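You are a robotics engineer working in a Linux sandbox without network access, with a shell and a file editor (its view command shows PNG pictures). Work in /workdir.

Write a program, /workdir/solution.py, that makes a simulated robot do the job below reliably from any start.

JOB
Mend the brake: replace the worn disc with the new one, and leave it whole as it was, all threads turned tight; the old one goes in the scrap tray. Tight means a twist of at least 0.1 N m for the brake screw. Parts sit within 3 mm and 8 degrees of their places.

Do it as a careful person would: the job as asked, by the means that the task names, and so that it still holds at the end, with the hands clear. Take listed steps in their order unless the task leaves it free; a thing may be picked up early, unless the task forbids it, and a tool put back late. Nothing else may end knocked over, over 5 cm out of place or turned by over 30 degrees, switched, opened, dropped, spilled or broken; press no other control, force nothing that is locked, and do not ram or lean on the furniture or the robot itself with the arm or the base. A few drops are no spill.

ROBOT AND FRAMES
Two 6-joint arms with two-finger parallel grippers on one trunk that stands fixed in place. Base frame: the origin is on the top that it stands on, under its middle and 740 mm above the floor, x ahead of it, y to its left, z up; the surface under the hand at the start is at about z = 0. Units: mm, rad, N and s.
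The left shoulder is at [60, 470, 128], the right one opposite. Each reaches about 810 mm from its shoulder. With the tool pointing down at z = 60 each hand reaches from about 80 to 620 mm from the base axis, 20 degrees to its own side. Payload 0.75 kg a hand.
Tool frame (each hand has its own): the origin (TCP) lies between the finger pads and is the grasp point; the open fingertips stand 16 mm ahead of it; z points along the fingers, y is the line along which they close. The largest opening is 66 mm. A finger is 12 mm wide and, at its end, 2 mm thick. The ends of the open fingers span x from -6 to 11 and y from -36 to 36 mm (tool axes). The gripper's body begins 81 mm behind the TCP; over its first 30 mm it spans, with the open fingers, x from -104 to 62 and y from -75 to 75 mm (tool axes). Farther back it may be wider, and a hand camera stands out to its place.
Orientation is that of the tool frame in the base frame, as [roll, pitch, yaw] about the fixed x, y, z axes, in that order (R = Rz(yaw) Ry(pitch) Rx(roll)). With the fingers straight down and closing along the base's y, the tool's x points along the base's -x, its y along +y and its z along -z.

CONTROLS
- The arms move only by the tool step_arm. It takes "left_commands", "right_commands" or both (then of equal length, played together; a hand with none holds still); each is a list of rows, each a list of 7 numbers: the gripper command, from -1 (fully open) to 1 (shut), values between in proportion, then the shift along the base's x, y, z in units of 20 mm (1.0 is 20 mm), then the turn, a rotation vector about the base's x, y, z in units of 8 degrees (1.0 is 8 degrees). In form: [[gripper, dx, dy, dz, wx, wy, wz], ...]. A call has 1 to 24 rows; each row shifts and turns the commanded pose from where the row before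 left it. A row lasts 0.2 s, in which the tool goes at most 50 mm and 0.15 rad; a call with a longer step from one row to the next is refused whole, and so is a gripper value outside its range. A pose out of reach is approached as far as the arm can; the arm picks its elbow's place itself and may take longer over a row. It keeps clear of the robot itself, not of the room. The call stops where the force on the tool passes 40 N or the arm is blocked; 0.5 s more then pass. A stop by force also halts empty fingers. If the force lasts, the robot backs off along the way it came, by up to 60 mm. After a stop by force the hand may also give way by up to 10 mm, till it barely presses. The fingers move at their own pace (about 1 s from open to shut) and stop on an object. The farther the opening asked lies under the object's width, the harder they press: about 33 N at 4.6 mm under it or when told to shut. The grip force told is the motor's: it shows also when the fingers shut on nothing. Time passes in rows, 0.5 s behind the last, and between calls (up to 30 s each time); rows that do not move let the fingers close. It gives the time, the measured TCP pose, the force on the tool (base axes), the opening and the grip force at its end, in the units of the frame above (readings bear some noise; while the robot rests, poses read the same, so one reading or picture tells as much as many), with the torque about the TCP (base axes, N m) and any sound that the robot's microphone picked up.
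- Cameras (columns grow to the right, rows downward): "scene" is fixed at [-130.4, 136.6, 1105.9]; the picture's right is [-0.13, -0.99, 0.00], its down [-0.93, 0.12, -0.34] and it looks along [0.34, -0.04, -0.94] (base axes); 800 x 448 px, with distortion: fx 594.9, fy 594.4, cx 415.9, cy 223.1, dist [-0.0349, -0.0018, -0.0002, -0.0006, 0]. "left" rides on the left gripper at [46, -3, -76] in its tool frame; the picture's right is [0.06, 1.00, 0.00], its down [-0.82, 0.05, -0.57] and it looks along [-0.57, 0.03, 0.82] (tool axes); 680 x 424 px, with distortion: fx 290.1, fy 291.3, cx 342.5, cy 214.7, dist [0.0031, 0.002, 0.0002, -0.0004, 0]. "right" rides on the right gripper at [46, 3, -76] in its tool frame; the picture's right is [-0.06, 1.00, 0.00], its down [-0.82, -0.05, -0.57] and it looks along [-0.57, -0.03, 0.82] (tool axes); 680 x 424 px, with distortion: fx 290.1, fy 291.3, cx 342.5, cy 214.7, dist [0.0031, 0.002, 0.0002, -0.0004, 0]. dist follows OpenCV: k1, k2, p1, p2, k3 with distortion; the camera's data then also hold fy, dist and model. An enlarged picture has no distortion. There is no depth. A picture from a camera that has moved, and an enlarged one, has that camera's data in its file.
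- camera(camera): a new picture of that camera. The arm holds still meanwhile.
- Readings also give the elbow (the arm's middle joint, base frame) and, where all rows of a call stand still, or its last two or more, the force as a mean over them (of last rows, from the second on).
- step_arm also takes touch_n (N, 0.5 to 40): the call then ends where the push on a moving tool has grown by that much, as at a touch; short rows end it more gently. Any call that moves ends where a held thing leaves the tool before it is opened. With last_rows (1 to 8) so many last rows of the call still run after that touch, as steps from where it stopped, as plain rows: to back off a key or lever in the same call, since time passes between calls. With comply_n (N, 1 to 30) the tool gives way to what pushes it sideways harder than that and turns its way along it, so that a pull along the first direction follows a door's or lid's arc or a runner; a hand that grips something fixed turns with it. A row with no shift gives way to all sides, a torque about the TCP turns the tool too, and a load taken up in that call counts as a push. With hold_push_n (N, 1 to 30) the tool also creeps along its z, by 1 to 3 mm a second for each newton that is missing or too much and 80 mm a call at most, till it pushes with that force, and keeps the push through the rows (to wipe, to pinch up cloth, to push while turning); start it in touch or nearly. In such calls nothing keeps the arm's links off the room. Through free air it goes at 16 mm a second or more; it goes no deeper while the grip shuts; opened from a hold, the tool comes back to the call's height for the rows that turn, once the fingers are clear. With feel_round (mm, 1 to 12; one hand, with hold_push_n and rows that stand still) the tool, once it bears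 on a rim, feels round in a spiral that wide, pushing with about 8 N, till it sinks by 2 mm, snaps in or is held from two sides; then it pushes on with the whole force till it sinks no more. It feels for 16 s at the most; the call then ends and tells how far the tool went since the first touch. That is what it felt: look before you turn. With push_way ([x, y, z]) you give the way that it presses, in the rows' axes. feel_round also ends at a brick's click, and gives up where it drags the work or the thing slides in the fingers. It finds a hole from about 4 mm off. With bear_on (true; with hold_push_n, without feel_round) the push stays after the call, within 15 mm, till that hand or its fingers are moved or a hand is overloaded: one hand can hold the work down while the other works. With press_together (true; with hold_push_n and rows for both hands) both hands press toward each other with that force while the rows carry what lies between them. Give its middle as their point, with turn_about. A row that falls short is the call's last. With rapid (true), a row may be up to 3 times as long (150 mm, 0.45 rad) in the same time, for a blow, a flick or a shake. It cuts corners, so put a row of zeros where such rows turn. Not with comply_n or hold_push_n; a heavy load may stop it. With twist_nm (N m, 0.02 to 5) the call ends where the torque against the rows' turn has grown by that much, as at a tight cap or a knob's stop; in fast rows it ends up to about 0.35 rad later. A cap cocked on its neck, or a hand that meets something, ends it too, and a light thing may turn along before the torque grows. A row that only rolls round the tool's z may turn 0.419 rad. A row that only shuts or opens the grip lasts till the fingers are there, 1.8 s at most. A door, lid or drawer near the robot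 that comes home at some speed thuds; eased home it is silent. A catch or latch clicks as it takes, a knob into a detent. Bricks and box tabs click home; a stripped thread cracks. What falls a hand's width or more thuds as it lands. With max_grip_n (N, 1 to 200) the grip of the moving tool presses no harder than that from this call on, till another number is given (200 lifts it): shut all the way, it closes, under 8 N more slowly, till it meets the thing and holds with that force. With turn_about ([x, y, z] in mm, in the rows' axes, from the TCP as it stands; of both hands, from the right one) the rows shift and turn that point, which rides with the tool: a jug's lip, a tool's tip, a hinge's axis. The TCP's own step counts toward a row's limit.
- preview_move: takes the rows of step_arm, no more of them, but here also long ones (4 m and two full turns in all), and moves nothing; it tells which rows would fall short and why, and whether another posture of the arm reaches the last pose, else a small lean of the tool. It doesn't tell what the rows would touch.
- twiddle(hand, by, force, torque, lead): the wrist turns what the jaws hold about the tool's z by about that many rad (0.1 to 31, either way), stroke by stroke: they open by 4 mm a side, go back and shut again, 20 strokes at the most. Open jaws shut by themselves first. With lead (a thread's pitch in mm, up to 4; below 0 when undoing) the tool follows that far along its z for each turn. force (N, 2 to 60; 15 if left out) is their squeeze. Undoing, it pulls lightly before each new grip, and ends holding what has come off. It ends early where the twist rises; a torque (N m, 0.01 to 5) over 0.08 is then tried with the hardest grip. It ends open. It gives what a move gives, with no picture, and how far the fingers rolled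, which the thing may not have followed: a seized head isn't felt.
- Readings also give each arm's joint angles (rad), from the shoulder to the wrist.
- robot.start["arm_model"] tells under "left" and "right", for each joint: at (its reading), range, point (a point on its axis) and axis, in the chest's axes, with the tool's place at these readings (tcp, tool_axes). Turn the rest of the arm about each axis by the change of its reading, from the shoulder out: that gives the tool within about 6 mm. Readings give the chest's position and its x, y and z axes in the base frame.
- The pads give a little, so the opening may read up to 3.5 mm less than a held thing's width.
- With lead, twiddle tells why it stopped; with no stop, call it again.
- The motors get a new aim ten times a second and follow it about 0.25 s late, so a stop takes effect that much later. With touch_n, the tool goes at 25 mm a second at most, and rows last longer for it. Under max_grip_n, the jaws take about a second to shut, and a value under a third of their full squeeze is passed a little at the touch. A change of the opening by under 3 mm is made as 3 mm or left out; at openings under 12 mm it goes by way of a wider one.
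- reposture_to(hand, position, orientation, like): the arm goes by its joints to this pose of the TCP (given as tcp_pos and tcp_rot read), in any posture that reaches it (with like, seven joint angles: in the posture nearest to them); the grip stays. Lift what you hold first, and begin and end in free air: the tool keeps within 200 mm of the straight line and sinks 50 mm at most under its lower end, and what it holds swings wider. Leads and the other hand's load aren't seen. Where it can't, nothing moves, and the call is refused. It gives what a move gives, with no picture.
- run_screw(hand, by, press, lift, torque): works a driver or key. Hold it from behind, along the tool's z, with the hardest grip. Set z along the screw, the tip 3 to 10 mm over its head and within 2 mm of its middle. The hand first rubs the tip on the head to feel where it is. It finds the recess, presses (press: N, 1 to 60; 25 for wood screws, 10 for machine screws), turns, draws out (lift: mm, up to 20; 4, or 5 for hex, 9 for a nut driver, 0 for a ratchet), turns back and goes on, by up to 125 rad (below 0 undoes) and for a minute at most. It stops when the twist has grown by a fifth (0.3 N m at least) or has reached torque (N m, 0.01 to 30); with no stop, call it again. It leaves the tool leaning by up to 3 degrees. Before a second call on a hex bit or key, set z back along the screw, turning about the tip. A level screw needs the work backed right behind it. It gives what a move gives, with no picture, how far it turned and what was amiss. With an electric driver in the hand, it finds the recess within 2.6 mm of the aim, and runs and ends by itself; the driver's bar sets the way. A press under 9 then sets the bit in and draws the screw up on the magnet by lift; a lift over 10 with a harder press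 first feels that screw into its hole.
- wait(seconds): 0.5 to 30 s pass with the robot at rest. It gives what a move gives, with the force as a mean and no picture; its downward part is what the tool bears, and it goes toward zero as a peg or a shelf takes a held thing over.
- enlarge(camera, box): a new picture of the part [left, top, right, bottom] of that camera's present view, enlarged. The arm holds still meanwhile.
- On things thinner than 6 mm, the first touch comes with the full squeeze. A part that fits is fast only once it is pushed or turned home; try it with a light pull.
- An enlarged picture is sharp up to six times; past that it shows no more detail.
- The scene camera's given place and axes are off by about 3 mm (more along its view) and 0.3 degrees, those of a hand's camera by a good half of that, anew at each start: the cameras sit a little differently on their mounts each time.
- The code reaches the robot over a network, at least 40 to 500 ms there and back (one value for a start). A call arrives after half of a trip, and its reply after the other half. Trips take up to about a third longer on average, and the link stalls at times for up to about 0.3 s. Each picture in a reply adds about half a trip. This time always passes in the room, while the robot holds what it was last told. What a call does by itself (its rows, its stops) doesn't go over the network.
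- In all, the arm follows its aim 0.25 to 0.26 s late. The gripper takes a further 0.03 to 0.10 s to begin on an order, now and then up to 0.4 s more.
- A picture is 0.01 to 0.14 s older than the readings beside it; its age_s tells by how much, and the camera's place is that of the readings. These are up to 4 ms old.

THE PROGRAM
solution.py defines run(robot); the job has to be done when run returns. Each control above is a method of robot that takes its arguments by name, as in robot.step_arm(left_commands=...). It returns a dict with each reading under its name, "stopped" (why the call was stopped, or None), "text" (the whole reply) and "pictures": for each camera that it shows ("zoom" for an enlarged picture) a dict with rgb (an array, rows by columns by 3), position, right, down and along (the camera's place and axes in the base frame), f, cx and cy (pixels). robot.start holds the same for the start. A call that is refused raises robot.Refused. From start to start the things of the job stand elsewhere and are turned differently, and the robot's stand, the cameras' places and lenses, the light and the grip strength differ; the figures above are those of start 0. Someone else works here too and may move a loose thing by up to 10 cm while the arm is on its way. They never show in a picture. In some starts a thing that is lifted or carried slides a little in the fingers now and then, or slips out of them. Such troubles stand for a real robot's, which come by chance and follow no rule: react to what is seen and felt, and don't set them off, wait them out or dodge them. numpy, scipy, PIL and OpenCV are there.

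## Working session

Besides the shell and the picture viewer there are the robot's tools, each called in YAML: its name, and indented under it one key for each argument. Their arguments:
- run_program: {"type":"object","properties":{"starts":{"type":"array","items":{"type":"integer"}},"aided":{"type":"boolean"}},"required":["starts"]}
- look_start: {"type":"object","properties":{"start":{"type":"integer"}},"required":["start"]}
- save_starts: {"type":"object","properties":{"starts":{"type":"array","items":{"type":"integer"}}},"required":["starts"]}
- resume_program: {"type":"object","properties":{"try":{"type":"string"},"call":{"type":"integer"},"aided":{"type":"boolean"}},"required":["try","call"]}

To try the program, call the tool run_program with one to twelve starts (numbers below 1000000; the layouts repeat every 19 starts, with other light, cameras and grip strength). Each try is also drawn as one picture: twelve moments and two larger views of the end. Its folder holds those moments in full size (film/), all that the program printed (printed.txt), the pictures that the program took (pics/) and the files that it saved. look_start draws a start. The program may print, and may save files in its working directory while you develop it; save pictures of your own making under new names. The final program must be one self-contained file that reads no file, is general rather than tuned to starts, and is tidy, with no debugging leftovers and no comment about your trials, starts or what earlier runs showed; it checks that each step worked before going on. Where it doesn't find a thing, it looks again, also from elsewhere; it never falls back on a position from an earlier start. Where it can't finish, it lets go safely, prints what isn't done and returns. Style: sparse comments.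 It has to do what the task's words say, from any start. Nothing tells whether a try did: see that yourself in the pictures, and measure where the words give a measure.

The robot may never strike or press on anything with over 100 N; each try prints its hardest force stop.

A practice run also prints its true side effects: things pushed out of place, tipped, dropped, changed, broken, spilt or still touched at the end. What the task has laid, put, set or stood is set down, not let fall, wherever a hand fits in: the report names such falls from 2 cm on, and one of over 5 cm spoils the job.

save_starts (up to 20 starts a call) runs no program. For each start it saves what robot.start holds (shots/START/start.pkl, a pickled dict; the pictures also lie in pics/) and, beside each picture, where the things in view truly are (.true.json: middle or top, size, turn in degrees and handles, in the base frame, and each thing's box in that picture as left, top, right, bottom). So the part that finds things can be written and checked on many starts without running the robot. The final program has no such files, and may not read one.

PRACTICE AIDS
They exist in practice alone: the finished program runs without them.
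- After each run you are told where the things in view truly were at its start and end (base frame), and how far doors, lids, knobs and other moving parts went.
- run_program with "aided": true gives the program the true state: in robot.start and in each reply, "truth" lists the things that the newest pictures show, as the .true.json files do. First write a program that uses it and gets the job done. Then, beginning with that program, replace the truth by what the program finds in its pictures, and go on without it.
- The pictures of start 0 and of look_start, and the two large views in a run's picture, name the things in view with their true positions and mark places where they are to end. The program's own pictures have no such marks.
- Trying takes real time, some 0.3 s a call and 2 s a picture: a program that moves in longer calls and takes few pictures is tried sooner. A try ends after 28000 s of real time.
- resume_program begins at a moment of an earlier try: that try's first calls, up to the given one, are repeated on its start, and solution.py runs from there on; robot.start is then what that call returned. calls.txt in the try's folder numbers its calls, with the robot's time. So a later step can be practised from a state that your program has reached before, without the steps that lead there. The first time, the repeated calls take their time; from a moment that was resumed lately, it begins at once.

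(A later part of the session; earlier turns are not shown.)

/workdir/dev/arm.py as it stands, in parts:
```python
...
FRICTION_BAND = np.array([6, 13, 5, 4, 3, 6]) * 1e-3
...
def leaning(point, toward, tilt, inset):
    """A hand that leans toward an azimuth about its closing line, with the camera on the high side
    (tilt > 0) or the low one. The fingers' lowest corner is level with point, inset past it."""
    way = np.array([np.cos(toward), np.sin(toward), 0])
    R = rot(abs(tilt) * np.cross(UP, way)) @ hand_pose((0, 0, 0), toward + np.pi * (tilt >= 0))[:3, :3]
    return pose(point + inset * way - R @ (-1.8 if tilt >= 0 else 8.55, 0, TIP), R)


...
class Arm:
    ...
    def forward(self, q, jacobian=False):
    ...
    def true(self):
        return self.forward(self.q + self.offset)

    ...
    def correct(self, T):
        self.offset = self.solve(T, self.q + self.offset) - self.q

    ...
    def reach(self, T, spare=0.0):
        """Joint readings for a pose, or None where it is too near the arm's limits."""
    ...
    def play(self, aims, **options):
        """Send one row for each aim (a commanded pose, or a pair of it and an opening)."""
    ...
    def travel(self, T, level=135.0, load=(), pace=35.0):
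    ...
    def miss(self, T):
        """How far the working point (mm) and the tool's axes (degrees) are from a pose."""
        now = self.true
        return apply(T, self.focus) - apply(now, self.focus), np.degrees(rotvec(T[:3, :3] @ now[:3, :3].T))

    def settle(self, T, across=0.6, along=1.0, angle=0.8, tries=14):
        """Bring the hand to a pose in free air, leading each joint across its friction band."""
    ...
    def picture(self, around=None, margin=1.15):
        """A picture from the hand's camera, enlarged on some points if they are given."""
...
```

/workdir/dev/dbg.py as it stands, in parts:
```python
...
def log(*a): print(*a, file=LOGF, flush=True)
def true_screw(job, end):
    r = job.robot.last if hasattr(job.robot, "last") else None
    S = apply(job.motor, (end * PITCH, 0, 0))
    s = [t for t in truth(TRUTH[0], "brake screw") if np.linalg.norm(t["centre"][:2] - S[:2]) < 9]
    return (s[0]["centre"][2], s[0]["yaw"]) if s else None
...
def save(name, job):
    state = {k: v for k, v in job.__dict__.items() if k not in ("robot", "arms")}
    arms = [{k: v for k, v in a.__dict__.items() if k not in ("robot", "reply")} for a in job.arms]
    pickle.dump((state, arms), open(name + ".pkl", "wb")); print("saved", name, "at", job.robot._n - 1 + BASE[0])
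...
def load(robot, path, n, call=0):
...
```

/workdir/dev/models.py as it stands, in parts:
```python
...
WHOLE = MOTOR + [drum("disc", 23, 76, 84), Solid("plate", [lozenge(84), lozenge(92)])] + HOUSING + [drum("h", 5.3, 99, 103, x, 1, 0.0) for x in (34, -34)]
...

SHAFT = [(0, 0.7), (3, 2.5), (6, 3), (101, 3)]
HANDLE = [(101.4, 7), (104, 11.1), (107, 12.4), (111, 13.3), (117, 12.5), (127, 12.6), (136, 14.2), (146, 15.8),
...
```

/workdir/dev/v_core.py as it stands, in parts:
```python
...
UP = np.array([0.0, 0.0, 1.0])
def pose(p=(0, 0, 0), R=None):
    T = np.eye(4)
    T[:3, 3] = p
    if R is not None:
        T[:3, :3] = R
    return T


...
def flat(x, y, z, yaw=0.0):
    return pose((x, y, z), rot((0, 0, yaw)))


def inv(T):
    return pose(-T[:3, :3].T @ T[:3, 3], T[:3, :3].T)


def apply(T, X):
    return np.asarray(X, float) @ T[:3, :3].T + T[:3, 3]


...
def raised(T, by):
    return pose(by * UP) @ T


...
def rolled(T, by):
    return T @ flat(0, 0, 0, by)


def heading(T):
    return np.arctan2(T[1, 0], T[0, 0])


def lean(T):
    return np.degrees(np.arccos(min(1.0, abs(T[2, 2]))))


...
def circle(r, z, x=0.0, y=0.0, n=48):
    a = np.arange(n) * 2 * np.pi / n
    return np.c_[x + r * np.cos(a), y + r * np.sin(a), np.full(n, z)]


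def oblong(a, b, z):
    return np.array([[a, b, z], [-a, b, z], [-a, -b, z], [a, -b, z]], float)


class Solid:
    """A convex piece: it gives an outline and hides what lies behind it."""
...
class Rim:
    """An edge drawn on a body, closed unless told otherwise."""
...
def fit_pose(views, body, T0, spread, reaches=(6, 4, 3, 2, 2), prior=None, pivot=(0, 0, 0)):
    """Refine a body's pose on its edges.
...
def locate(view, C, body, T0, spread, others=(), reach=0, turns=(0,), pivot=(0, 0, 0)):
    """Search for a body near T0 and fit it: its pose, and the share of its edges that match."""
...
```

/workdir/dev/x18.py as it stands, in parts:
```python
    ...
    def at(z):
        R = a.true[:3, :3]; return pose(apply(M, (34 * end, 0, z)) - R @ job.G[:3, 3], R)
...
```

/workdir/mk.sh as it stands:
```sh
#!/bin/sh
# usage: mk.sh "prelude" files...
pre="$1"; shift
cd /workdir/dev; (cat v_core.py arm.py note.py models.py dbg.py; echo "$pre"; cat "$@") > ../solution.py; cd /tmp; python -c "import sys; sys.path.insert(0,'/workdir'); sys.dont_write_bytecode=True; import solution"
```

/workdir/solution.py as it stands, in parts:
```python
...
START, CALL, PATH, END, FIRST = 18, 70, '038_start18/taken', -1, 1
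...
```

```bash
cd /workdir; cat dev/t20.py dev/dv.py dev/t8.py dev/mont.py dev/lay.py; ls runs | tail -8; ls runs/038_start18 runs/038_start18/pics | head -80
```

```text
from t8 import *
def sq(r,z,p):
    a=np.arange(40)*np.pi/20; k=(np.abs(np.cos(a))**p+np.abs(np.sin(a))**p)**(-1/p)
    return np.c_[r*k*np.cos(a),r*k*np.sin(a),np.full(40,z)]
def mk(d):
    p=d['p']; q=d['q']
    return [V.Solid('shaft',[V.circle(r,z,n=24) for z,r in ((0,.7),(3,2.5),(6,3),(103,3))]),
            V.Solid('collar',[sq(r,z,q) for z,r in ((d['z0'],7),(104,d['c1']),(107,d['c2']),(111,d['c3']),(117,d['c4']))]),
            V.Solid('waist',[sq(d['c4']-.2,z,q) for z in (112,130)],0),
            V.Solid('grip',[sq(d['g0'],d['b0'],q)]+[sq(r,z,p) for z,r in ((136,d['g1']),(146,d['g2']),(156,d['g3']),(187,d['g4']),(195,d['g5']),(199,d['g6']),(202,d['g7']),(d['z1'],4))]),
            V.Rim('band',sq(d['g4']+.1,d['b1'],p))]
d=dict(p=3,q=2.6,z0=101.4,c1=10.8,c2=12,c3=12.9,c4=12.2,b0=127,g0=12.3,g1=13.8,g2=15.2,g3=15.6,g4=15.6,g5=15.3,g6=13.9,g7=9.8,z1=204,b1=187.6)
sets=[]
for n in (9,18):
    st,arms=pickle.load(open(f'/workdir/runs/038_start{n}/taken.pkl','rb'))
    fs=[f for f in sorted(glob.glob(f'/workdir/runs/038_start{n}/pics/*.png'))[3:] if 'zoom' not in f and 'scene' not in f]
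    rows=[l for l in open(f'/workdir/runs/038_start{n}/log.txt') if l.startswith('driver')]
    del fs[9]
    for k,(f,l) in enumerate(zip(fs,rows)):
        if k in (3,7,10): continue
        x=np.array(l[l.index('[')+1:l.index(']')].split(),float); w=float(l.split('w')[-1].split()[0]); z=V.unit(x[3:]-x[:3]); left='left' in f
        xx=np.array([0,0,-1.]) if left else np.array([0,1.,0]); y=V.unit(np.cross(z,xx)); T0=V.pose(x[:3],np.c_[np.cross(y,z),y,z])
        mount=arms[0 if left else 1]['mount']; v=V.View(loadpic(f)); v.blind=cv2.dilate(V.silhouette(v,V.inv(mount),V.finger_bulk(w)),np.ones((7,7)))
        body=mk(d); best=[]
        for dz in ((0,) if left else (-12,-6,0,6,12)):
            for ro in (-.3,0,.3):
                T,s,c=V.fit_pose([(v,mount,[])],body,T0@V.flat(0,0,dz,ro),(5,5,5,4,4,15),(12,10,8,6,4,3,2,2),pivot=(0,0,150)); best.append((s,c,T))
        s,c,T=max(best,key=lambda b:b[0]*b[1]**.3)
        print(n,f[-13:],'%.2f'%s,c,T[:3,3],V.apply(T,(0,0,150)),'roll %.0f'%np.degrees(V.heading(V.inv(T0)@T)))
        sets.append([v,mount,T,[]])
bundle(V,mk,d,sets,(5,3,2),sd=dict(p=.7,q=.7,g3=.5,b1=.3))
for S in sets: print(S[2][:3,3],V.apply(S[2],(0,0,150)))
pickle.dump((d,[(S[2]) for S in sets]),open('/tmp/drv.pkl','wb'))
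mont([draw(V,S[0],[(V.inv(S[1])@S[2],mk(d))],2)[:,400:960] for S in (sets[1],sets[4],sets[8],sets[17])],4,380)
import sys,json,glob,pickle,os
sys.path.insert(0,'/workdir/dev')
import numpy as np, cv2
from PIL import Image
np.set_printoptions(precision=2,suppress=True,linewidth=170)
def loadpic(f):
    f=f.replace('.png','').replace('.json','')
    d=json.load(open(f+'.json')); d['rgb']=np.array(Image.open(f+'.png').convert('RGB')); return d
def draw(V,view,items,scale=1):
    im=cv2.resize(view.rgb,None,fx=scale,fy=scale,interpolation=cv2.INTER_CUBIC)
    cols=[(255,0,0),(255,0,255),(0,255,255),(255,255,0),(0,0,255)]
    for j,(T,body) in enumerate(items):
        X,uv,n,o=V.edge_points(view,T,body,[x for k,x in enumerate(items) if k!=j],gap=4)
        for u in ((uv+.5)*scale-.5).round().astype(int): im[u[1],u[0]]=cols[j%5]; im[u[1],min(u[0]+1,im.shape[1]-1)]=cols[j%5]
    return im
def mont(ims,n=2,w=700,f='/workdir/pics/v.png'):
    h=int(max(i.shape[0]*w/i.shape[1] for i in ims))
    out=np.zeros((h*((len(ims)+n-1)//n),w*n,3),np.uint8)
    for k,i in enumerate(ims):
        x=cv2.resize(i,(w,int(i.shape[0]*w/i.shape[1])),interpolation=cv2.INTER_AREA) if i.shape[1]!=w else i
        out[(k//n)*h:(k//n)*h+x.shape[0],(k%n)*w:(k%n+1)*w]=x
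    Image.fromarray(out).save(f)
def fitdims(V,mk,d,keys,sets,reach=3,iters=4,verbose=True):
    """sets: list of [views, T]; joint fit of dims and poses by finite differences on matched edges"""
    from scipy.optimize import least_squares
    for it in range(iters):
        body=mk(d); data=[]
        for S in sets:
            S[1],s,c=V.fit_pose(S[0],body,S[1],(10,10,10,4,4,5),(reach,),pivot=(0,0,90))
            rows,r,J,w=V.fit_pose.last
            cols=[]
            for k in keys:
                d2=dict(d);d2[k]+=0.1;b2=mk(d2);col=[]
                for view,C,X,found,normal,trust,owner in rows:
                    Tc=V.inv(C)@S[1];uv=view.project(V.apply(Tc,X));dd=np.zeros(len(X))
                    for i in np.unique(owner):
                        if body[i].points.shape==b2[i].points.shape and np.allclose(body[i].points,b2[i].points): continue
                        def sd(piece):
                            L=view.project(V.apply(Tc,piece.outline(Tc))).astype(np.float32)
                            return np.array([cv2.pointPolygonTest(L,(float(a),float(b)),True) for a,b in uv[owner==i]]),L.mean(0)
                        a,c0=sd(body[i]);b,_=sd(b2[i])
                        dd[owner==i]=(b-a)/0.1*np.sign(((uv[owner==i]-c0)*normal[owner==i]).sum(1))
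                    col.append(dd)
                cols.append(np.concatenate(col))
            data.append((J,np.array(cols).T,r,w,s))
        H=np.eye(len(keys))*0.5;g=np.zeros(len(keys))
        for J,K,r,w,s in data:
            A=np.linalg.inv(J.T@(J*w[:,None])+np.eye(6)*1e-3);B=J.T@(K*w[:,None])
            H+=K.T@(K*w[:,None])-B.T@A@B;g+=K.T@(w*r)-B.T@A@(J.T@(w*r))
        dl=np.linalg.solve(H,g)
        for k,x in zip(keys,dl): d[k]=d[k]+x
    if verbose: print(' '.join(f"{k}={d[k]:.2f}±{e:.2f}" for k,e in zip(keys,np.sqrt(np.diag(np.linalg.inv(H))))),np.array([x[4] for x in data]))
def bundle(V,mk,d,sets,reaches=(8,5,3,2),free=(0,1,2,3,4,5),sd=None):
    """d: dict of dims; sets: list of [view, C, T, others]; joint least squares on distances to the projected outlines"""
    from scipy.optimize import least_squares
    keys=list(d); x0=np.array([d[k] for k in keys],float); free=list(free)
    for reach in reaches:
        body=mk(d); data=[]
        for v,C,T,others in sets:
            X,uv,n,o=V.edge_points(v,V.inv(C)@T,body,[(V.inv(C)@To,b) for To,b in others]); off,st=V.nearest_edges(v,uv,n,reach)
            k=st>3; data.append((uv[k]+off[k,None]*n[k],n[k],o[k]))
        def poses(x):
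            out=[]
            for j,S in enumerate(sets):
                e=np.zeros(6); e[free]=x[len(keys)+j*len(free):][:len(free)]; out.append(S[2]@V.pose(e[:3],V.rot(e[3:]/100)))
            return out
        def res(x):
            b=mk(dict(zip(keys,x))); r=[(x[:len(keys)]-x0)/np.array([(sd or {}).get(k,3) for k in keys]),x[len(keys):]/10]
            for (v,C,_,_),T,(p,n,o) in zip(sets,poses(x),data):
                Tc=V.inv(C)@T; rr=np.zeros(len(p))
                for i in np.unique(o):
                    L=v.project(V.apply(Tc,b[i].outline(Tc))); q=p[o==i][:,None]; e=np.diff(L,axis=0)
                    t=np.clip(((q-L[:-1])*e).sum(2)/((e*e).sum(1)+1e-9),0,1); df=q-L[:-1]-t[...,None]*e
                    k=(df**2).sum(2).argmin(1); rr[o==i]=(df[np.arange(len(k)),k]*n[o==i]).sum(1)
                r.append(rr)
            return np.concatenate(r)
        o=least_squares(res,np.r_[[d[k] for k in keys],np.zeros(len(sets)*len(free))],loss='cauchy',f_scale=max(.5,reach/4),diff_step=None,max_nfev=12)
        for S,T in zip(sets,poses(o.x)): S[2]=T
        d.update(zip(keys,o.x))
    cov=np.sqrt(np.diag(np.linalg.inv(o.jac.T@o.jac)))*0.6
    print(' '.join(f"{k}={d[k]:.2f}±{e:.2f}" for k,e in zip(keys,cov)),'share %.2f'%(np.abs(o.fun)<1).mean())
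import sys,time; sys.path.insert(0,'/workdir/dev')
from dv import *
import types
V=types.ModuleType('V'); exec(''.join(open(f'/workdir/dev/{n}.py').read() for n in ('v_core','arm','note','models')),V.__dict__)
def things(s):
    d={}
    for f in glob.glob(f'/workdir/shots/{s}/pics/000_*.true.json'):
        for t in json.load(open(f))['things']:
            if 'centre' in t: d[t['name']]=t
    return d
if __name__=='__main__':
  for s in map(int,sys.argv[1:]):
    class R: start=pickle.load(open(f'/workdir/shots/{s}/start.pkl','rb'))
    A=[V.Arm(R,x) for x in ('left','right')]
    t=things(s)['joint motor']; M=V.flat(*t['centre'][:2],0,np.radians(t['yaw']))
    t0=time.time(); out=''
    for end in (1,-1):
        st=V.best_stance(A,M,end)
        out+=f" | {st.arm.side[0]} {st.axis[:2].round()} tilt {np.degrees(st.tilt):.0f} to {np.degrees(V.wrap(V.heading(st.base)+np.pi)):.0f} "+' '.join("%.1f[%.0f,%.0f]"%(z-99,np.degrees(a),np.degrees(b)) for z,a,b in map(st.stroke,(0,1,2.4)))
    print(s,out,'%.0fs'%(time.time()-t0))
import sys,glob
from PIL import Image,ImageDraw
fs=[]
for a in sys.argv[2:]: fs+=sorted(glob.glob(a))
n=int(sys.argv[1]); w=1500//n if n>1 else 1200; 
ims=[Image.open(f).convert('RGB') for f in fs]
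h=int(w*424/680)
im=Image.new('RGB',(w*n,h*((len(fs)+n-1)//n)))
for i,(f,x) in enumerate(zip(fs,ims)):
    s=min(w/x.width,h/x.height)
    x=x.resize((int(x.width*s),int(x.height*s)),Image.LANCZOS);ImageDraw.Draw(x).text((3,3),f.split('/')[-1],fill=(255,255,0))
    im.paste(x,((i%n)*w,(i//n)*h))
im.save('/workdir/pics/v.png')
import json,glob,sys
for s in list(range(0,23))+[100,1001,5002,70003,123456,999999]:
    d={}
    for f in glob.glob(f'/workdir/shots/{s}/pics/000_*.true.json'):
        j=json.load(open(f))
        j=j['things'] if isinstance(j,dict) and 'things' in j else j
        for t in j:
            if 'centre' in t: d.setdefault(t['name'],{})[tuple(t['centre'])]=t
    def g(n): return ' '.join(f"({c[0]:.0f},{c[1]:.0f},{c[2]:.0f}|{t.get('yaw',0):.0f})" for c,t in d.get(n,{}).items())
    print(s,'M',g('joint motor'),'D',g('new disc'),'T',g('scrap tray'),'B',g('repair board'),'S',g('cross screwdriver'))
037_start18
037_start9
038_start18
038_start9
039_start9
040_start9
041_start9
042_start18
runs/038_start18:
calls.txt
film
film.png
log.txt
pics
printed.txt
solution.py
taken.pkl

runs/038_start18/pics:
000_left.json
000_left.png
000_right.json
000_right.png
000_scene.json
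000_scene.png
007_zoom.json
007_zoom.png
008_zoom.json
008_zoom.png
016_zoom.json
016_zoom.png
017_zoom.json
017_zoom.png
021_left.json
021_left.png
024_left.json
024_left.png
030_left.json
030_left.png
035_left.json
035_left.png
040_right.json
040_right.png
048_right.json
048_right.png
059_right.json
059_right.png
066_right.json
066_right.png
070_right.json
070_right.png
071_scene.json
071_scene.png
072_left.json
072_left.png
074_right.json
074_right.png
077_right.json
077_right.png
082_right.json
082_right.png
```

```bash
cd /workdir; python - <<'E'
import cv2, numpy as np, glob
ims=[cv2.resize(cv2.imread(glob.glob(f'shots/{n}/pics/*scene.png')[0]),(533,298),interpolation=cv2.INTER_AREA) for n in (0,3,4,10,11,18)]
cv2.imwrite('pics/v.png',np.vstack([np.hstack(ims[i:i+2]) for i in (0,2,4)]))
E
cat shots/0/pics/*scene.true.json | head -c 2500
```

```text
{"time_s": 0.0, "things": [{"name": "joint motor", "centre": [146.0, -77.0, 52.0], "size": [120.0, 100.0, 104.0], "yaw": -109.0, "tilt": 0, "foot_top_z": [0.0, 104.0], "box": [475, 243, 546, 307]}, {"name": "new disc", "centre": [15.0, 154.0, 13.0], "size": [46.0, 46.0, 8.0], "yaw": -54.0, "tilt": 0, "foot_top_z": [9.0, 17.0], "box": [385, 346, 411, 373]}, {"name": "pressure plate", "centre": [146.0, -77.0, 88.0], "size": [88.0, 50.0, 8.0], "yaw": -109.0, "tilt": 0, "foot_top_z": [84.0, 92.0], "box": [492, 259, 541, 277]}, {"name": "green magnet housing", "centre": [146.0, -77.0, 102.0], "size": [88.0, 50.0, 20.0], "yaw": -109.0, "tilt": 0, "foot_top_z": [92.0, 112.0], "box": [493, 248, 543, 276]}, {"name": "brake screw", "centre": [156.0, -45.0, 96.0], "size": [11.0, 11.0, 15.0], "yaw": -109.0, "tilt": 0, "foot_top_z": [88.0, 103.0], "box": [497, 254, 503, 260]}, {"name": "brake screw", "centre": [135.0, -110.0, 96.0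], "size": [11.0, 11.0, 15.0], "yaw": -109.0, "tilt": 0, "foot_top_z": [88.0, 103.0], "box": [535, 261, 542, 268]}, {"name": "scrap tray", "top": [114.0, -255.0, 4.0], "size": [120.0, 100.0], "yaw": -97.0}, {"name": "scrap tray", "centre": [114.0, -255.0, 15.0], "size": [130.0, 110.0, 30.0], "yaw": -97.0, "tilt": 0, "foot_top_z": [0.0, 30.0], "box": [568, 248, 647, 309]}, {"name": "cross screwdriver", "centre": [205.0, 261.0, 24.0], "size": [204.0, 34.0, 31.0], "yaw": -78.0, "tilt": 0, "foot_top_z": [9.0, 40.0], "handles": [[193.0, 316.0, 24.0]], "box": [276, 249, 382, 289]}, {"name": "repair board", "centre": [127.0, 245.0, 9.0], "size": [240.0, 260.0, 17.0], "yaw": -78.0, "tilt": 0, "foot_top_z": [0.0, 17.0], "box": [264, 225, 426, 396]}]}
```

View /workdir/pics/v.png

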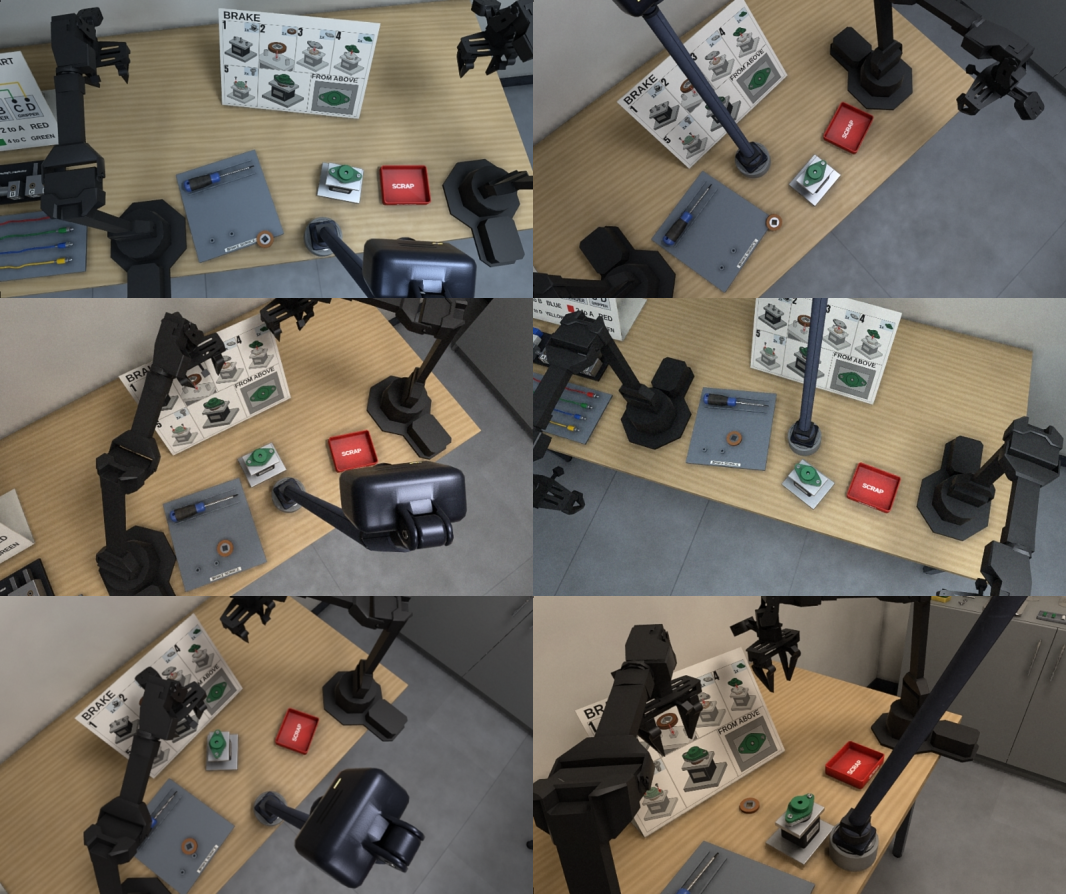

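```bash
cd /workdir; cat runs/041_start9/log.txt | cut -c1-170; cat runs/038_start9/log.txt; cat runs/038_start9/calls.txt | awk '{print $1,$2,$3,$4}' | tr '\n' ';' | cut -c1-2500
```

```text
pose lean 7.000000000000076 [1.28 0.29 1.11 0.05 1.77 0.  ] True
both 0.93 0.59 tip [ -0.52   1.51 153.75] hand [ 0.44  0.21 -0.63] [-0.12  0.13 -0.07]
   tip at [  1.42  -1.37 126.79] lean 7.0 (96.0, -129.0) 137.8 w 27.9
both 0.87 0.80 tip [ -0.31   0.82 154.21] hand [ 0.48  0.62 -1.66] [ 0.8  -0.45  0.26]
   tip at [  0.55   2.05 110.35] lean 6.7 (96.0, -129.0) 154.7 w 27.9
both 0.87 0.75 tip [ -0.44   0.85 154.4 ] hand [-0.07  0.09  0.1 ] [-0.03 -0.06 -0.26]
   tip at [  0.28   0.17 106.67] lean 6.9 (96.0, -129.0) 162.1 w 27.9
down tip [ -4.72  -1.04 106.06] F [ 1.8  5.2 10.9] tw 0.04 q6 -2.94 None 164.6
rolled 1 tip [ -5.06   1.15 103.33] F [1.2 0.3 0.5] tw -0.01 q6 2.94 None 171.6
both 0.85 0.64 tip [ -1.06   2.   154.43] hand [ 0.14 -0.05 -0.19] [-0.01  0.04 -0.04]
   tip at [ -5.09   2.58 102.95] lean 6.9 (96.0, -133.0) 171.6 w 27.9
up tip [ -2.21   2.9  107.73] F [-0.7 -4.8 -5.3] tw 0.03 q6 2.95 None 174.2
both 0.83 0.59 tip [  1.83   2.24 154.31] hand [ 0.05  0.1  -0.03] [ 0.06  0.06 -0.04]
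   tip at [ -6.6    0.71 108.41] lean 7.0 (96.0, -133.0) 175.3 w 27.9
both 0.83 0.73 tip [  1.54   2.34 154.43] hand [-0.54 -0.24  0.59] [ 0.15 -0.09  0.02]
   tip at [  0.32  -0.47 106.23] lean 7.4 (96.0, -133.0) 178.1 w 27.9
down tip [ -3.32  -1.05 104.37] F [1.6 6.3 7.9] tw 0.09 q6 2.95 None 180.6
rolled -1 tip [ -3.42   2.36 103.54] F [1.  4.2 5.1] tw 0.04 q6 -2.95 None 184.8
both 0.83 0.51 tip [  1.17   1.32 154.45] hand [ 0.32  0.35 -0.1 ] [-0.18  0.04  0.17]
   tip at [ -3.44   1.41 103.55] lean 7.3 (97.0, 153.0) 184.8 w 27.9
up tip [ -0.91   1.87 107.69] F [-0.4 -3.6 -3.9] tw -0.04 q6 -2.95 None 187.3
both 0.86 0.75 tip [  1.74   0.02 154.67] hand [ 0.04  0.22 -0.05] [-0.03  0.12 -0.44]
   tip at [ -3.4   -1.09 107.78] lean 7.5 (97.0, 154.0) 191.3 w 27.9
both 0.83 0.64 tip [  1.18   0.11 154.32] hand [-0.09 -0.12  0.26] [-0.25  0.12  0.27]
   tip at [  0.15   0.65 106.89] lean 7.4 (97.0, 154.0) 194.1 w 27.9
down tip [ -3.26  -1.11 104.96] F [1.9 5.5 8.8] tw 0.03 q6 2.93 None 197.5
rolled -1 tip [ -0.88   0.63 104.49] F [ 0.9 -0.7  5.2] tw 0.04 q6 -2.94 None 201.6
both 0.85 0.77 tip [  1.19  -0.49 154.47] hand [ 0.06  0.18 -0.11] [ 0.34 -0.32  0.14]
   tip at [ -1.01  -0.04 104.31] lean 7.6 (97.0, 63.0) 201.6 w 27.9
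up tip [  1.91   1.37 109.87] F [-1.5 -6.1 -5.7] tw -0.09 q6 -2.95 None 204.2
both 0.88 0.71 tip [  0.39  -0.28 154.27] hand [ 0.18 -0.1   0.33] [-0.3   0.27 -0.43]
   tip at [  3.67   1.37 110.11] lean 7.6 (97.0, 64.0) 208.1 w 27.9
both 0.85 0.75 tip [  1.19  -0.27 154.39] hand [-0.03  0.24 -0.42] [ 0.24 -0.08  0.39]
   tip at [ -1.11  -0.39 105.44] lean 7.5 (97.0, 64.0) 210.9 w 27.9
down tip [ -3.08  -1.41 105.37] F [1.4 5.1 9.7] tw 0.04 q6 2.93 None 215.4
rolled -1 tip [ -1.55   0.27 104.92] F [ 0.2 -1.7  4.8] tw 0.11 q6 -2.94 None 219.6
both 0.86 0.74 tip [  0.96  -0.68 154.42] hand [-0.13 -0.29  0.07] [-0.04 -0.13  0.09]
   tip at [ -0.98  -0.05 105.02] lean 7.8 (98.0, -27.0) 219.6 w 27.9
up tip [  2.    -0.38 109.66] F [-1.8 -7.  -4.8] tw -0.03 q6 -2.95 None 222.1
both 0.81 0.67 tip [  0.99  -0.36 154.18] hand [ 0.28 -0.11  0.5 ] [-0.33  0.22 -0.06]
   tip at [  3.57  -0.61 110.55] lean 8.1 (98.0, -27.0) 223.2 w 27.9
both 0.85 0.72 tip [  1.04  -0.29 154.12] hand [-0.26 -0.04 -0.44] [ 0.27 -0.15  0.02]
   tip at [  0.38   0.35 105.16] lean 7.7 (98.0, -26.0) 226.1 w 27.9
down tip [ -2.18  -0.31 105.61] F [1.6 1.2 7.4] tw 0.07 q6 -2.96 None 228.6
rolled 1 tip [ -1.96  -1.54 104.44] F [2.5 3.4 8.4] tw -0.10 q6 2.94 None 236.6
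both 0.83 0.67 tip [  0.45   0.01 154.48] hand [0.35 0.92 0.38] [-0.08  0.18 -0.09]
   tip at [ -2.51  -1.37 104.39] lean 8.4 (97.0, 2.0) 236.6 w 27.9
up tip [  1.18  -1.19 107.86] F [-1.5 -2.8 -3. ] tw -0.03 q6 2.94 None 239.1
both 0.81 0.67 tip [  0.19   0.45 154.34] hand [-0.17 -0.96 -0.23] [-0.2  -0.04  0.29]
   tip at [  3.52  -2.07 108.17] lean 8.7 (97.0, 2.0) 243.1 w 27.9
both 0.86 0.79 tip [  1.46   0.78 154.53] hand [ 0.01  0.1  -0.18] [ 0.47 -0.25 -0.24]
   tip at [ -0.9   -0.01 104.94] lean 8.2 (97.0, 2.0) 245.9 w 27.9
down tip [ -2.76  -0.14 104.74] F [2.7 4.8 7.9] tw -0.02 q6 -2.94 None 249.4
rolled 1 tip [ -0.44   0.22 102.85] F [ 0.5 -3.1 -1.1] tw -0.07 q6 2.95 None 256.0
both 0.84 0.69 tip [  1.85   0.41 154.6 ] hand [-0.02  0.27  0.6 ] [-0.53  0.34 -0.04]
   tip at [ -0.82  -0.48 103.45] lean 8.5 (97.0, 91.0) 256.0 w 27.7
up tip [  1.1   -1.17 110.16] F [-1.4 -5.1 -4.5] tw -0.01 q6 2.95 None 258.4
both 0.76 0.73 tip [  2.     0.72 154.4 ] hand [ 0.25 -0.16  0.51] [-0.07 -0.12  0.26]
   tip at [  1.52  -1.6  111.22] lean 8.8 (97.0, 90.0) 262.5 w 27.7
both 0.83 0.75 tip [  2.11   0.63 154.52] hand [-0.27  0.03 -1.02] [ 0.53 -0.23 -0.26]
   tip at [ -0.49  -0.47 104.33] lean 8.5 (97.0, 90.0) 264.4 w 27.7
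down tip [ -1.52   0.3  104.03] F [2.2 5.9 7.2] tw -0.01 q6 -2.94 None 272.6
rolled 1 tip [ -1.69  -0.28 103.1 ] F [ 0.1 -1.4  0.4] tw -0.06 q6 2.94 None 279.7
both 0.79 0.73 tip [  1.45   0.3  154.42] hand [-0.08  0.11  0.4 ] [-0.33  0.27  0.04]
   tip at [ -0.98  -0.4  103.58] lean 8.7 (96.0, -87.0) 279.7 w 27.7
up tip [  1.93   0.65 107.54] F [-1.6 -3.1 -3.9] tw -0.01 q6 2.95 None 282.2
sight 0.69 [-8.06  9.17  9.58] [ 0.63  1.71 -7.16]
sight 0.62 [-0.35  0.21  0.07] [-0.05 -0.16  0.03]
sight 0.87 [-4.01 -6.9   0.92] [-1.89 -0.32 -0.12]
sight 0.86 [-0.1   0.14 -0.03] [ 0.04  0.06 -0.04]
driver 0.87 tool [-119.2     3.16   90.06   30.64    3.11   83.14] w 65.9 34.5
driver 0.89 tool [-115.86   -0.21   36.26   34.1     0.61   32.83] w 42.0 37.6
driver 0.89 tool [-118.73   -0.41    5.5    31.26    0.54    7.58] w 25.8 53.0
True
driver 0.86 tool [-118.48   -0.48    5.48   31.51    0.58    7.16] w 25.8 63.2
[ 1.05  0.03  1.67  0.5   0.81 -2.46] [ 0.92 -0.19  1.66  0.49  1.08 -2.45]
driver 0.74 tool [ -4.54  -7.01 261.68  -5.15  -6.44 111.68] w 51.9 72.7
driver 0.69 tool [  1.02   0.01 222.08   0.82  -0.93  72.09] w 51.9 80.1
driver 0.61 tool [ -2.26  -0.07 175.79  -0.86  -0.66  25.79] w 51.9 90.5
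driver 0.58 tool [ -0.81   0.74 152.71  -0.19   0.23   2.71] w 51.9 98.8
driver 0.60 tool [ -0.79   0.8  152.73  -0.28   0.25   2.73] w 51.9 98.8
driver 0.74 tool [ -0.92   0.51 153.26  -0.57   0.55   3.26] w 27.9 101.6
driver 0.79 tool [ -0.95   0.77 153.4   -0.9    0.39   3.4 ] w 27.9 101.6
driver 0.81 tool [ -0.86   0.8  153.45  -0.95   0.4    3.45] w 27.9 101.6
1 2.0 s reposture_to;2 3.6 s reposture_to;3 9.2 s step_arm;4 10.1 s step_arm;5 10.3 s enlarge;6 10.9 s enlarge;7 16.6 s step_arm;8 17.5 s step_arm;9 23.1 s step_arm;10 24.0 s step_arm;11 25.0 s step_arm;12 25.3 s enlarge;13 25.9 s enlarge;14 31.6 s step_arm;15 33.1 s step_arm;16 34.5 s step_arm;17 34.7 s camera;18 36.2 s step_arm;19 37.6 s step_arm;20 37.8 s camera;21 39.3 s step_arm;22 40.2 s step_arm;23 41.2 s step_arm;24 42.2 s step_arm;25 43.1 s step_arm;26 44.1 s step_arm;27 45.0 s step_arm;28 46.0 s step_arm;29 46.9 s step_arm;30 47.8 s step_arm;31 48.8 s step_arm;32 49.8 s step_arm;33 51.1 s step_arm;34 53.0 s step_arm;35 53.2 s camera;36 58.9 s step_arm;37 62.2 s step_arm;38 63.2 s step_arm;39 63.4 s camera;40 69.0 s step_arm;41 71.8 s step_arm;42 72.7 s step_arm;43 72.9 s camera;44 74.5 s step_arm;45 75.5 s step_arm;46 76.4 s step_arm;47 77.3 s step_arm;48 78.2 s step_arm;49 79.2 s step_arm;50 80.1 s step_arm;51 80.3 s camera;52 82.0 s step_arm;53 83.0 s step_arm;54 83.9 s step_arm;55 84.8 s step_arm;56 85.7 s step_arm;57 86.7 s step_arm;58 87.6 s step_arm;59 88.6 s step_arm;60 89.6 s step_arm;61 90.5 s step_arm;62 90.7 s camera;63 92.2 s step_arm;64 93.1 s step_arm;65 94.0 s step_arm;66 94.9 s step_arm;67 95.9 s step_arm;68 96.8 s step_arm;69 97.8 s step_arm;70 98.8 s step_arm;71 99.0 s camera;72 99.4 s camera;73 99.8 s camera;74 100.1 s camera;75 101.6 s step_arm;76 101.8 s camera;77 103.6 s step_arm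;78 105.2 s step_arm;79 105.5 s camera;80 110.9 s step_arm;81 111.9 s step_arm;82 112.1 s camera;
```

```bash
cd /workdir; ls runs/*/LOG.pkl; python - <<'E'
import pickle,glob,numpy as np
np.set_printoptions(precision=2,suppress=True,linewidth=170)
for f in sorted(glob.glob('runs/*/LOG.pkl')):
    L=pickle.load(open(f,'rb'))
    if not L or 'J' not in L[0]: continue
    E=np.array([l['aim']-l['q'] for l in L]); T=np.array([-(l['J'][:3].T@l['F']/1000+l['J'][3:].T@l['M']) for l in L])
    print(f,len(L))
    for j in range(6):
        e,t=E[:,j],T[:,j]; ok=np.abs(e)<0.1; e,t=e[ok],t[ok]
        a=np.polyfit(e,t,1); b=np.polyfit(t,e,1)
        print('  j',j+1,'K fwd %.1f inv %.1f'%(a[0],1/b[0]),'corr %.2f'%np.corrcoef(e,t)[0,1],'e range',np.percentile(e,[3,50,97])*1000,'t range',np.percentile(t,[3,50,97]))
E
```

```text
runs/041_start9/LOG.pkl
runs/042_start18/LOG.pkl
runs/041_start9/LOG.pkl 76
  j 1 K fwd 89.2 inv 270.9 corr 0.57 e range [-0.28  1.29  5.4 ] t range [-0.41  0.07  0.54]
  j 2 K fwd 68.4 inv 480.4 corr 0.38 e range [-32.88 -17.08  -3.82] t range [-1.49 -0.22  3.01]
  j 3 K fwd 200.1 inv 324.0 corr 0.79 e range [-17.42  -4.86  11.28] t range [-2.42 -0.2   3.34]
  j 4 K fwd 20.3 inv 142.8 corr 0.38 e range [-3.26  2.29  7.24] t range [-0.22  0.04  0.35]
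  j 5 K fwd 12.2 inv 4363.0 corr 0.05 e range [-10.86  -3.87   3.17] t range [-1.41 -0.13  1.66]
  j 6 K fwd 7.0 inv 14.2 corr 0.70 e range [-10.61   1.14  11.91] t range [-0.1  0.   0.1]
runs/042_start18/LOG.pkl 149
  j 1 K fwd 33.0 inv 4620.1 corr 0.08 e range [0.92 2.88 4.58] t range [-0.71  0.14  0.93]
  j 2 K fwd -35.6 inv -305.5 corr -0.34 e range [-34.32 -19.09  -0.11] t range [-2.06 -0.74  0.82]
  j 3 K fwd 106.1 inv 512.3 corr 0.46 e range [-35.05 -19.28  -4.52] t range [-3.17 -0.37  2.43]
  j 4 K fwd 8.4 inv 328.9 corr 0.16 e range [-1.07  4.16  9.86] t range [-0.15  0.12  0.34]
  j 5 K fwd 57.7 inv 1655.2 corr 0.19 e range [-7.26  2.43 10.88] t range [-2.31 -0.    2.33]
  j 6 K fwd 7.5 inv 14.5 corr 0.72 e range [-9.94  0.92 11.99] t range [-0.1   0.02  0.09]
```

```bash
cd /workdir; python - <<'E'
import pickle,glob,numpy as np
np.set_printoptions(precision=1,suppress=True,linewidth=190,formatter={'float':lambda x:'%5.1f'%x})
L=pickle.load(open('runs/041_start9/LOG.pkl','rb'))
q0=L[20]['q']
for l in L[14:44]:
    e=(l['aim']-l['q'])*1000; t=-(l['J'][:3].T@l['F']/1000+l['J'][3:].T@l['M'])
    print('%.0f'%l['t'],'q',((l['q']-q0)*1000)[:5],'e',e[:5],'t',t[:5])
print(L[20]['J'][:3]); print(L[20]['q']); print(L[20]['text'])
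E
```

```text
151 q [ -0.1  -9.7   1.5  -7.3  11.8] e [  1.7 -19.2  -4.0   6.6  -8.3] t [  0.1  -0.8  -1.7   0.1  -1.0]
152 q [  0.6 -10.0   1.2  -7.3   6.4] e [  0.5 -18.3  -4.7   2.7  -7.4] t [  0.1  -0.4  -0.4   0.1  -0.2]
155 q [  0.4 -11.0   2.4  -5.5   6.7] e [  1.0 -19.0  -4.1   0.8  -6.4] t [  0.2   0.1   0.7   0.1   0.5]
156 q [ -0.1   0.2   3.0   2.5   0.7] e [  1.4  -2.7 -16.0   3.6   1.9] t [  0.5   0.1  -1.0   0.3  -1.0]
157 q [ -0.4   1.0   0.3  -1.7   3.9] e [  1.4 -18.0  -6.2  -1.2  -5.4] t [  0.0  -0.4  -0.3  -0.0  -0.1]
158 q [  0.2   1.2  -0.9   0.6   8.9] e [  0.6 -17.6  -7.0   5.7  -8.2] t [ -0.1  -1.0  -2.1   0.1  -1.2]
159 q [  0.0   0.0   0.0   0.0   0.0] e [  1.2 -16.2  -8.7   2.5  -2.7] t [ -0.2  -0.2   0.5  -0.1   0.5]
160 q [  0.1   0.9  -1.6  -1.6   8.1] e [  1.0 -18.0  -6.4   3.6  -3.0] t [ -0.1  -0.6  -0.7  -0.1  -0.2]
161 q [  0.2   1.4  -2.7  -1.5   8.7] e [  1.0 -17.9  -6.5   2.5 -10.2] t [  0.3  -0.9  -1.6   0.2  -0.9]
162 q [ -0.6   1.7  -3.4   0.2   7.8] e [  1.8 -17.8  -6.5   0.7 -11.1] t [ -0.2  -1.0  -1.6   0.0  -0.9]
165 q [ -1.6 -10.7  17.1  -1.3 -22.6] e [  2.4 -13.8  13.3   2.7 -11.8] t [  0.2   3.9   3.7  -0.1   0.9]
170 q [ -3.3 -15.6  33.2  -4.9 -34.6] e [  3.8  -8.7  -3.0   6.7   0.3] t [  0.6  -0.2  -1.0   0.4  -0.6]
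172 q [ -4.4 -16.4  34.4  -3.5 -34.1] e [  5.0  -8.0  -4.1   5.2  -0.3] t [  0.5   0.2   0.3   0.5   0.2]
174 q [ -1.0 -23.1  27.7  -5.4 -20.6] e [  7.8 -17.0 -13.4   4.1  -1.7] t [  0.3  -1.6  -2.2   0.2  -0.9]
175 q [ -1.1 -23.4  26.8  -4.3 -25.2] e [  1.4 -17.3  -6.1   0.8  -3.8] t [  0.1  -0.3   0.2   0.1   0.3]
177 q [ -1.3 -28.4  43.3   6.4 -28.2] e [  1.4 -33.5   1.9   4.2  -5.3] t [  0.0  -0.1   2.0  -0.0   1.8]
178 q [ -1.2 -28.5  44.1   5.5 -24.4] e [  1.3 -19.0  -5.9   1.9  -2.3] t [  0.4  -0.6  -0.2   0.2   0.3]
181 q [ -3.0 -41.9  70.5   4.8 -55.7] e [  1.7 -13.4   6.8   1.4  -6.7] t [  0.0   2.4   3.1  -0.2   1.1]
185 q [ -6.1 -45.5  77.7   0.8 -60.6] e [  5.0  -9.8  -0.4   5.1  -1.9] t [ -0.0   1.7   2.2  -0.1   0.9]
187 q [ -4.9 -52.4  73.6   0.9 -49.6] e [  6.2 -14.8 -17.9   1.4   3.1] t [  0.2  -1.2  -1.6   0.2  -0.7]
191 q [ -5.1 -51.2  71.9   1.2 -54.6] e [  1.3 -20.1  -3.7   1.3  -1.4] t [ -0.1   0.1   1.3  -0.0   1.0]
193 q [ -4.7 -60.1  87.5   0.7 -59.0] e [  0.9 -27.8  -3.7   1.8  -1.9] t [ -0.3  -0.2   2.3  -0.2   2.0]
194 q [ -4.8 -59.4  88.2   0.3 -58.7] e [  1.3 -17.6  -0.3   1.9  -5.3] t [  0.0  -0.2   0.2  -0.0   0.3]
196 q [ -4.9 -55.0  88.3   1.6 -59.9] e [  1.3  -6.4  -5.3   5.8  -3.9] t [ -0.3   0.1  -1.1  -0.0  -0.9]
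198 q [ -5.2 -74.1 117.1   1.4 -93.1] e [  1.9  -5.9  -1.0   1.4   1.1] t [  0.2   3.0   3.4  -0.1   1.1]
202 q [ -6.6 -73.0 116.4   2.3 -84.6] e [  3.4  -7.0  -0.3   0.2  -7.5] t [  0.5   2.2   1.4   0.1  -0.1]
204 q [ -6.1 -75.4 100.6   1.3 -61.8] e [  1.5 -12.8 -12.1   3.1  -6.4] t [ -0.0  -1.5  -2.5   0.1  -1.2]
208 q [ -6.1 -75.2 101.5   3.4 -60.8] e [  1.1 -18.4  -6.1  -0.0  -5.8] t [  0.2  -0.7  -0.6   0.1  -0.2]
210 q [ -6.3 -55.9  87.5   1.7 -58.6] e [  1.4  -4.9 -10.6   3.4  -6.9] t [ -0.1  -0.0  -1.8   0.0  -1.6]
211 q [ -5.9 -55.6  87.1   2.3 -61.3] e [  0.9 -18.4  -5.0   7.4  -8.3] t [  0.2  -0.8  -0.8   0.1  -0.2]
[[-422.7  36.3 -39.5 -186.3 -54.3   0.0]
 [114.2 122.0 -132.9  53.0 -192.1   0.0]
 [  0.0 -437.7 -286.6  10.7   7.1  -0.0]]
[  1.3   0.3   1.0   0.1   1.8  -2.9]
clock: 159.3
left_tcp_pos: [276.1, 455.7, 330.1]
left_tcp_rot: [3.131, -0.026, -3.124]
left_ft_force: [0.3, -0.4, -0.5]
left_torque: [-0.03, 0.0, 0.05]
left_grip_width: 51.7
left_grasp_force: 0.0
left_joint angles: [0.073, -0.394, 0.0, 1.618, -0.009, 1.944, 0.087]
left_elbow: [0.0, 474.0, 427.9]
right_tcp_pos: [174.3, -47.4, 255.4]
right_tcp_rot: [-3.095, 0.047, 1.091]
right_ft_force: [0.4, 2.7, 0.4]
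right_torque: [-0.02, 0.03, 0.1]
right_grip_width: 27.9
right_grasp_force: 20.5
right_joint angles: [1.281, 0.323, 0.0, 1.044, 0.056, 1.812, -2.939]
right_elbow: [103.2, -325.0, 394.1]
right joints allow a turn about the tool's z of: [5.934, 0.0]
chest position: [-0.1, -0.1, 128.1]
chest axes: [[1.0, 0.0, 0.0], [0.0, 1.0, 0.0], [0.0, 0.0, 1.0]]
```

```bash
cd /workdir/dev; python - <<'E'
s=open('models.py').read()
i=s.index('SHAFT = [')
s=s[:i]+'''def squarish(r, z, power=2.7):
    points = circle(1, 0, n=40)
    return points * r / (np.abs(points) ** power).sum(1, keepdims=True) ** (1 / power) + z * UP


# The driver's frame: the origin at its tip, z toward its handle, x up as it lies.
LENGTH = 204.0
DRIVER = [Solid("shaft", [circle(r, z, n=24) for z, r in ((0, 0.7), (3, 2.5), (6, 3), (103, 3))]),
          Solid("collar", [squarish(r, z) for z, r in ((101.8, 7), (104, 10.6), (107, 12), (111, 12.1), (117, 11.1))]),
          Solid("waist", [squarish(10.9, z) for z in (112, 130)], 0),
          Solid("grip", [squarish(r, z) for z, r in ((126.1, 11.8), (136, 13.5), (146, 14.75), (156, 15), (187, 15.1),
                                                     (195, 14.6), (199, 13.3), (202, 8.2), (203.6, 4))]),
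          Rim("band", squarish(15.2, 186.8))]
'''
open('models.py','w').write(s)
E
cat > x19.py <<'E'

STIFFNESS = np.array([80, 220, 220, 20, 40, 10]) * 1e3


def in_hand(job, arm, views, G, shifts=(0,)):
    fits = [fit_pose([(v, arm.mount, []) for v in views], DRIVER, G @ flat(0, 0, dz), (3, 3, 4, 2, 2, 8), (10, 8, 6, 4, 3, 2, 2), pivot=(0, 0, 150)) for dz in shifts]
    return max(fits, key=lambda f: f[1] * f[2] ** 0.3)


def both(job, arm, end, reach, shifts=(0,)):
    M, G = job.motor, job.G
    wide = arm.picture(); v = arm.picture(np.vstack([apply(M, oblong(55, 45, 76)), apply(arm.true @ G, [(0, 0, 30)])]), 1.1)
    G2, s2, c = in_hand(job, arm, [wide, v], G, shifts)
    T, s = locate(v, arm.eye, WHOLE, M, (8, 8, 8, 3, 3, 3), [(arm.true @ G2, DRIVER)], reach, np.radians([-4, 0, 4]), (0, 0, 90))
    arm.focus = G2[:3, 3]; new = M @ inv(T) @ arm.true; job.G = G2
    log("both %.2f %.2f" % (s, s2), "tip", G2[:3, 3], "roll %.0f" % np.degrees(heading(G2)), "hand", *arm.miss(new))
    if s > 0.5: arm.correct(new)
    log("   tip at", apply(inv(M), apply(arm.true, arm.focus)) - (34 * end, 0, 0), "lean %.1f" % lean(arm.true), true_screw(job, end), arm.reply["clock"], "w", arm.width)


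def stance(arm, point, G, spare=0.02):
    for t in np.radians(np.arange(0, 25, 0.5)):
        for ph in np.radians(np.arange(0, 360, 10)):
            R = leaning(np.zeros(3), ph, t, 0)[:3, :3]
            T = pose(point - R @ G[:3, 3], R)
            for r in (0, 1):
                q = arm.reach(rolled(T, r), spare)
                if q is not None:
                    q[5] = 0
                    return q


def run(robot):
    n = START
    job = load(robot, PATH, n, CALL); robot = job.robot; a = job.arms[1]; M = job.motor; end = END
    def rep(tag):
        log(tag, "tip", apply(inv(M), apply(a.true, a.focus)) - (34 * end, 0, 0), "F", a.force, "tw %.2f" % a.twist, "dq", (a.q - base)[:5] * 1000, a.stopped, a.reply["clock"])
    job.G = in_hand(job, a, [a.picture()], job.G, (-14, -7, 0, 7, 14))[0]; a.focus = job.G[:3, 3]; log(job.G)
    S = apply(M, (34 * end, 0, 107))
    q = stance(a, S, job.G); T = a.forward(q + a.offset)
    log("pose lean", lean(T), q, a.travel(raised(T, 20), 125, [job.G[None, :3, 3]]))
    both(job, a, end, 25)
    q = stance(a, S, job.G); q[5] = 2.95 * a.spin; T = a.forward(q + a.offset)
    a.travel(raised(T, 8), 110); both(job, a, end, 6)
    R = T[:3, :3]; at = lambda z: pose(apply(M, (34 * end, 0, z)) - R @ job.G[:3, 3], R)
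    a.settle(at(107), 0.6, 1.0, 1.5); both(job, a, end, 0); a.settle(at(107), 0.6, 1.0, 1.5)
    save("near", job)
    base = a.q.copy()
    J = a.forward(a.q + a.offset, True)[1]; J[:3] += np.cross(J[3:].T, a.true[:3, :3] @ a.focus).T
    press = J[:3].T @ a.true[:3, 2] * 5 / STIFFNESS; per = 1 / -J[2, 1]
    log("press", press * 1000, per * 1000)
    def aim(drop, force, roll):
        q = base + a.bias + press * force; q[1] += drop * per + np.sign(drop) * FRICTION_BAND[1]; q[5] = roll * a.spin
        return a.forward(q)
    def turn(drop, force, r0, r1, **o):
        P = [aim(drop, force, r) for r in np.linspace(r0, r1, 16)]
        return a.play(P, **o)
    rise = 0
    for k, way in enumerate(WAYS):
        r0 = -2.95 * way
        if abs(a.q[5] * a.spin - r0) > 1: turn(-0.01 - rise, 0, -r0, r0); rep("back")
        a.play([aim(2 - rise, 0.3, r0), aim(5 - rise, 1, r0)]); rep("down")
        turn(5 - rise, 1, r0, -r0, **(dict(twist_nm=0.12) if way > 0 else {})); rep("rolled %d" % way)
        both(job, a, end, 0)
        rise -= way * 0.7
        a.play([aim(-0.01 - rise, 0, a.q[5] * a.spin)] * 2); rep("up")
E
cd ..; ./mk.sh "START=18; PATH='038_start18/taken'; CALL=70; END=1; WAYS=(-1,-1,-1,1,1,1,1)" x16a.py x19.py; cat runs/042_start18/log.txt | head -5; tail -3 runs/038_start18/calls.txt; cat runs/038_start18/printed.txt | tail -3
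```

```text
pose lean 20.500000000000007 [1.28 0.45 0.91 0.28 1.63 0.  ] True
both 0.88 0.59 tip [ -4.48   1.55 152.87] hand [ 0.15 -1.85 -0.11] [-0.05 -0.11 -0.09]
   tip at [ -3.78   0.28 126.09] lean 20.2 (96.0, -92.0) 103.8 w 24.8
both 0.89 0.67 tip [ -7.04   2.26 152.7 ] hand [0.28 0.88 0.44] [ 0.6  -0.22  0.26]
   tip at [ 11.67  -4.09 107.96] lean 20.7 (96.0, -92.0) 119.3 w 24.8
68 94.8 s step_arm
69 95.7 s step_arm
70 95.8 s camera
saved taken at 70
```

resume_program:
  try: "038_start18"
  call: 70
  aided: true

```text
start 18: the program ran to its end; ended at 186 s after 58 calls; force stops 0; side effects: br driver is still touched; picture: runs/043_start18/film.png
truly, at the start (base frame, mm): joint motor middle [112.0, 29.0, 52.0], turned -92.0 degrees; new disc middle [265.0, 15.0, 4.0], turned -145.0 degrees; pressure plate middle [112.0, 29.0, 88.0], turned -92.0 degrees; green magnet housing middle [112.0, 29.0, 102.0], turned -92.0 degrees; brake screw middle [113.0, 63.0, 96.0], turned -92.0 degrees; brake screw middle [111.0, -5.0, 96.0], turned -92.0 degrees; worn disc middle [112.0, 29.0, 80.0], turned -92.0 degrees; scrap tray top [120.0, -241.0, 4.0], turned -92.0 degrees; brake leaflet middle [450.0, -12.0, 133.0], turned -101.0 degrees; cross screwdriver middle [213.0, 262.0, 24.0], turned -81.0 degrees; scrap tray middle [120.0, -241.0, 15.0], turned -92.0 degrees; repair board middle [134.0, 250.0, 9.0], turned -81.0 degrees
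truly, at the end (base frame, mm): joint motor middle [112.0, 29.0, 52.0], turned -92.0 degrees; new disc middle [265.0, 15.0, 4.0], turned -145.0 degrees; pressure plate middle [112.0, 29.0, 88.0], turned -92.0 degrees; green magnet housing middle [112.0, 29.0, 102.0], turned -92.0 degrees; brake screw middle [113.0, 63.0, 96.0], turned -92.0 degrees; brake screw middle [111.0, -5.0, 97.0], turned -56.0 degrees; worn disc middle [112.0, 29.0, 80.0], turned -92.0 degrees; scrap tray top [120.0, -241.0, 4.0], turned -92.0 degrees; cross screwdriver middle [132.0, -11.0, 204.0], turned 168.0 degrees; scrap tray middle [120.0, -241.0, 15.0], turned -92.0 degrees; brake leaflet middle [450.0, -12.0, 133.0], turned -101.0 degrees; repair board middle [134.0, 250.0, 9.0], turned -81.0 degrees
saved near at 88
```

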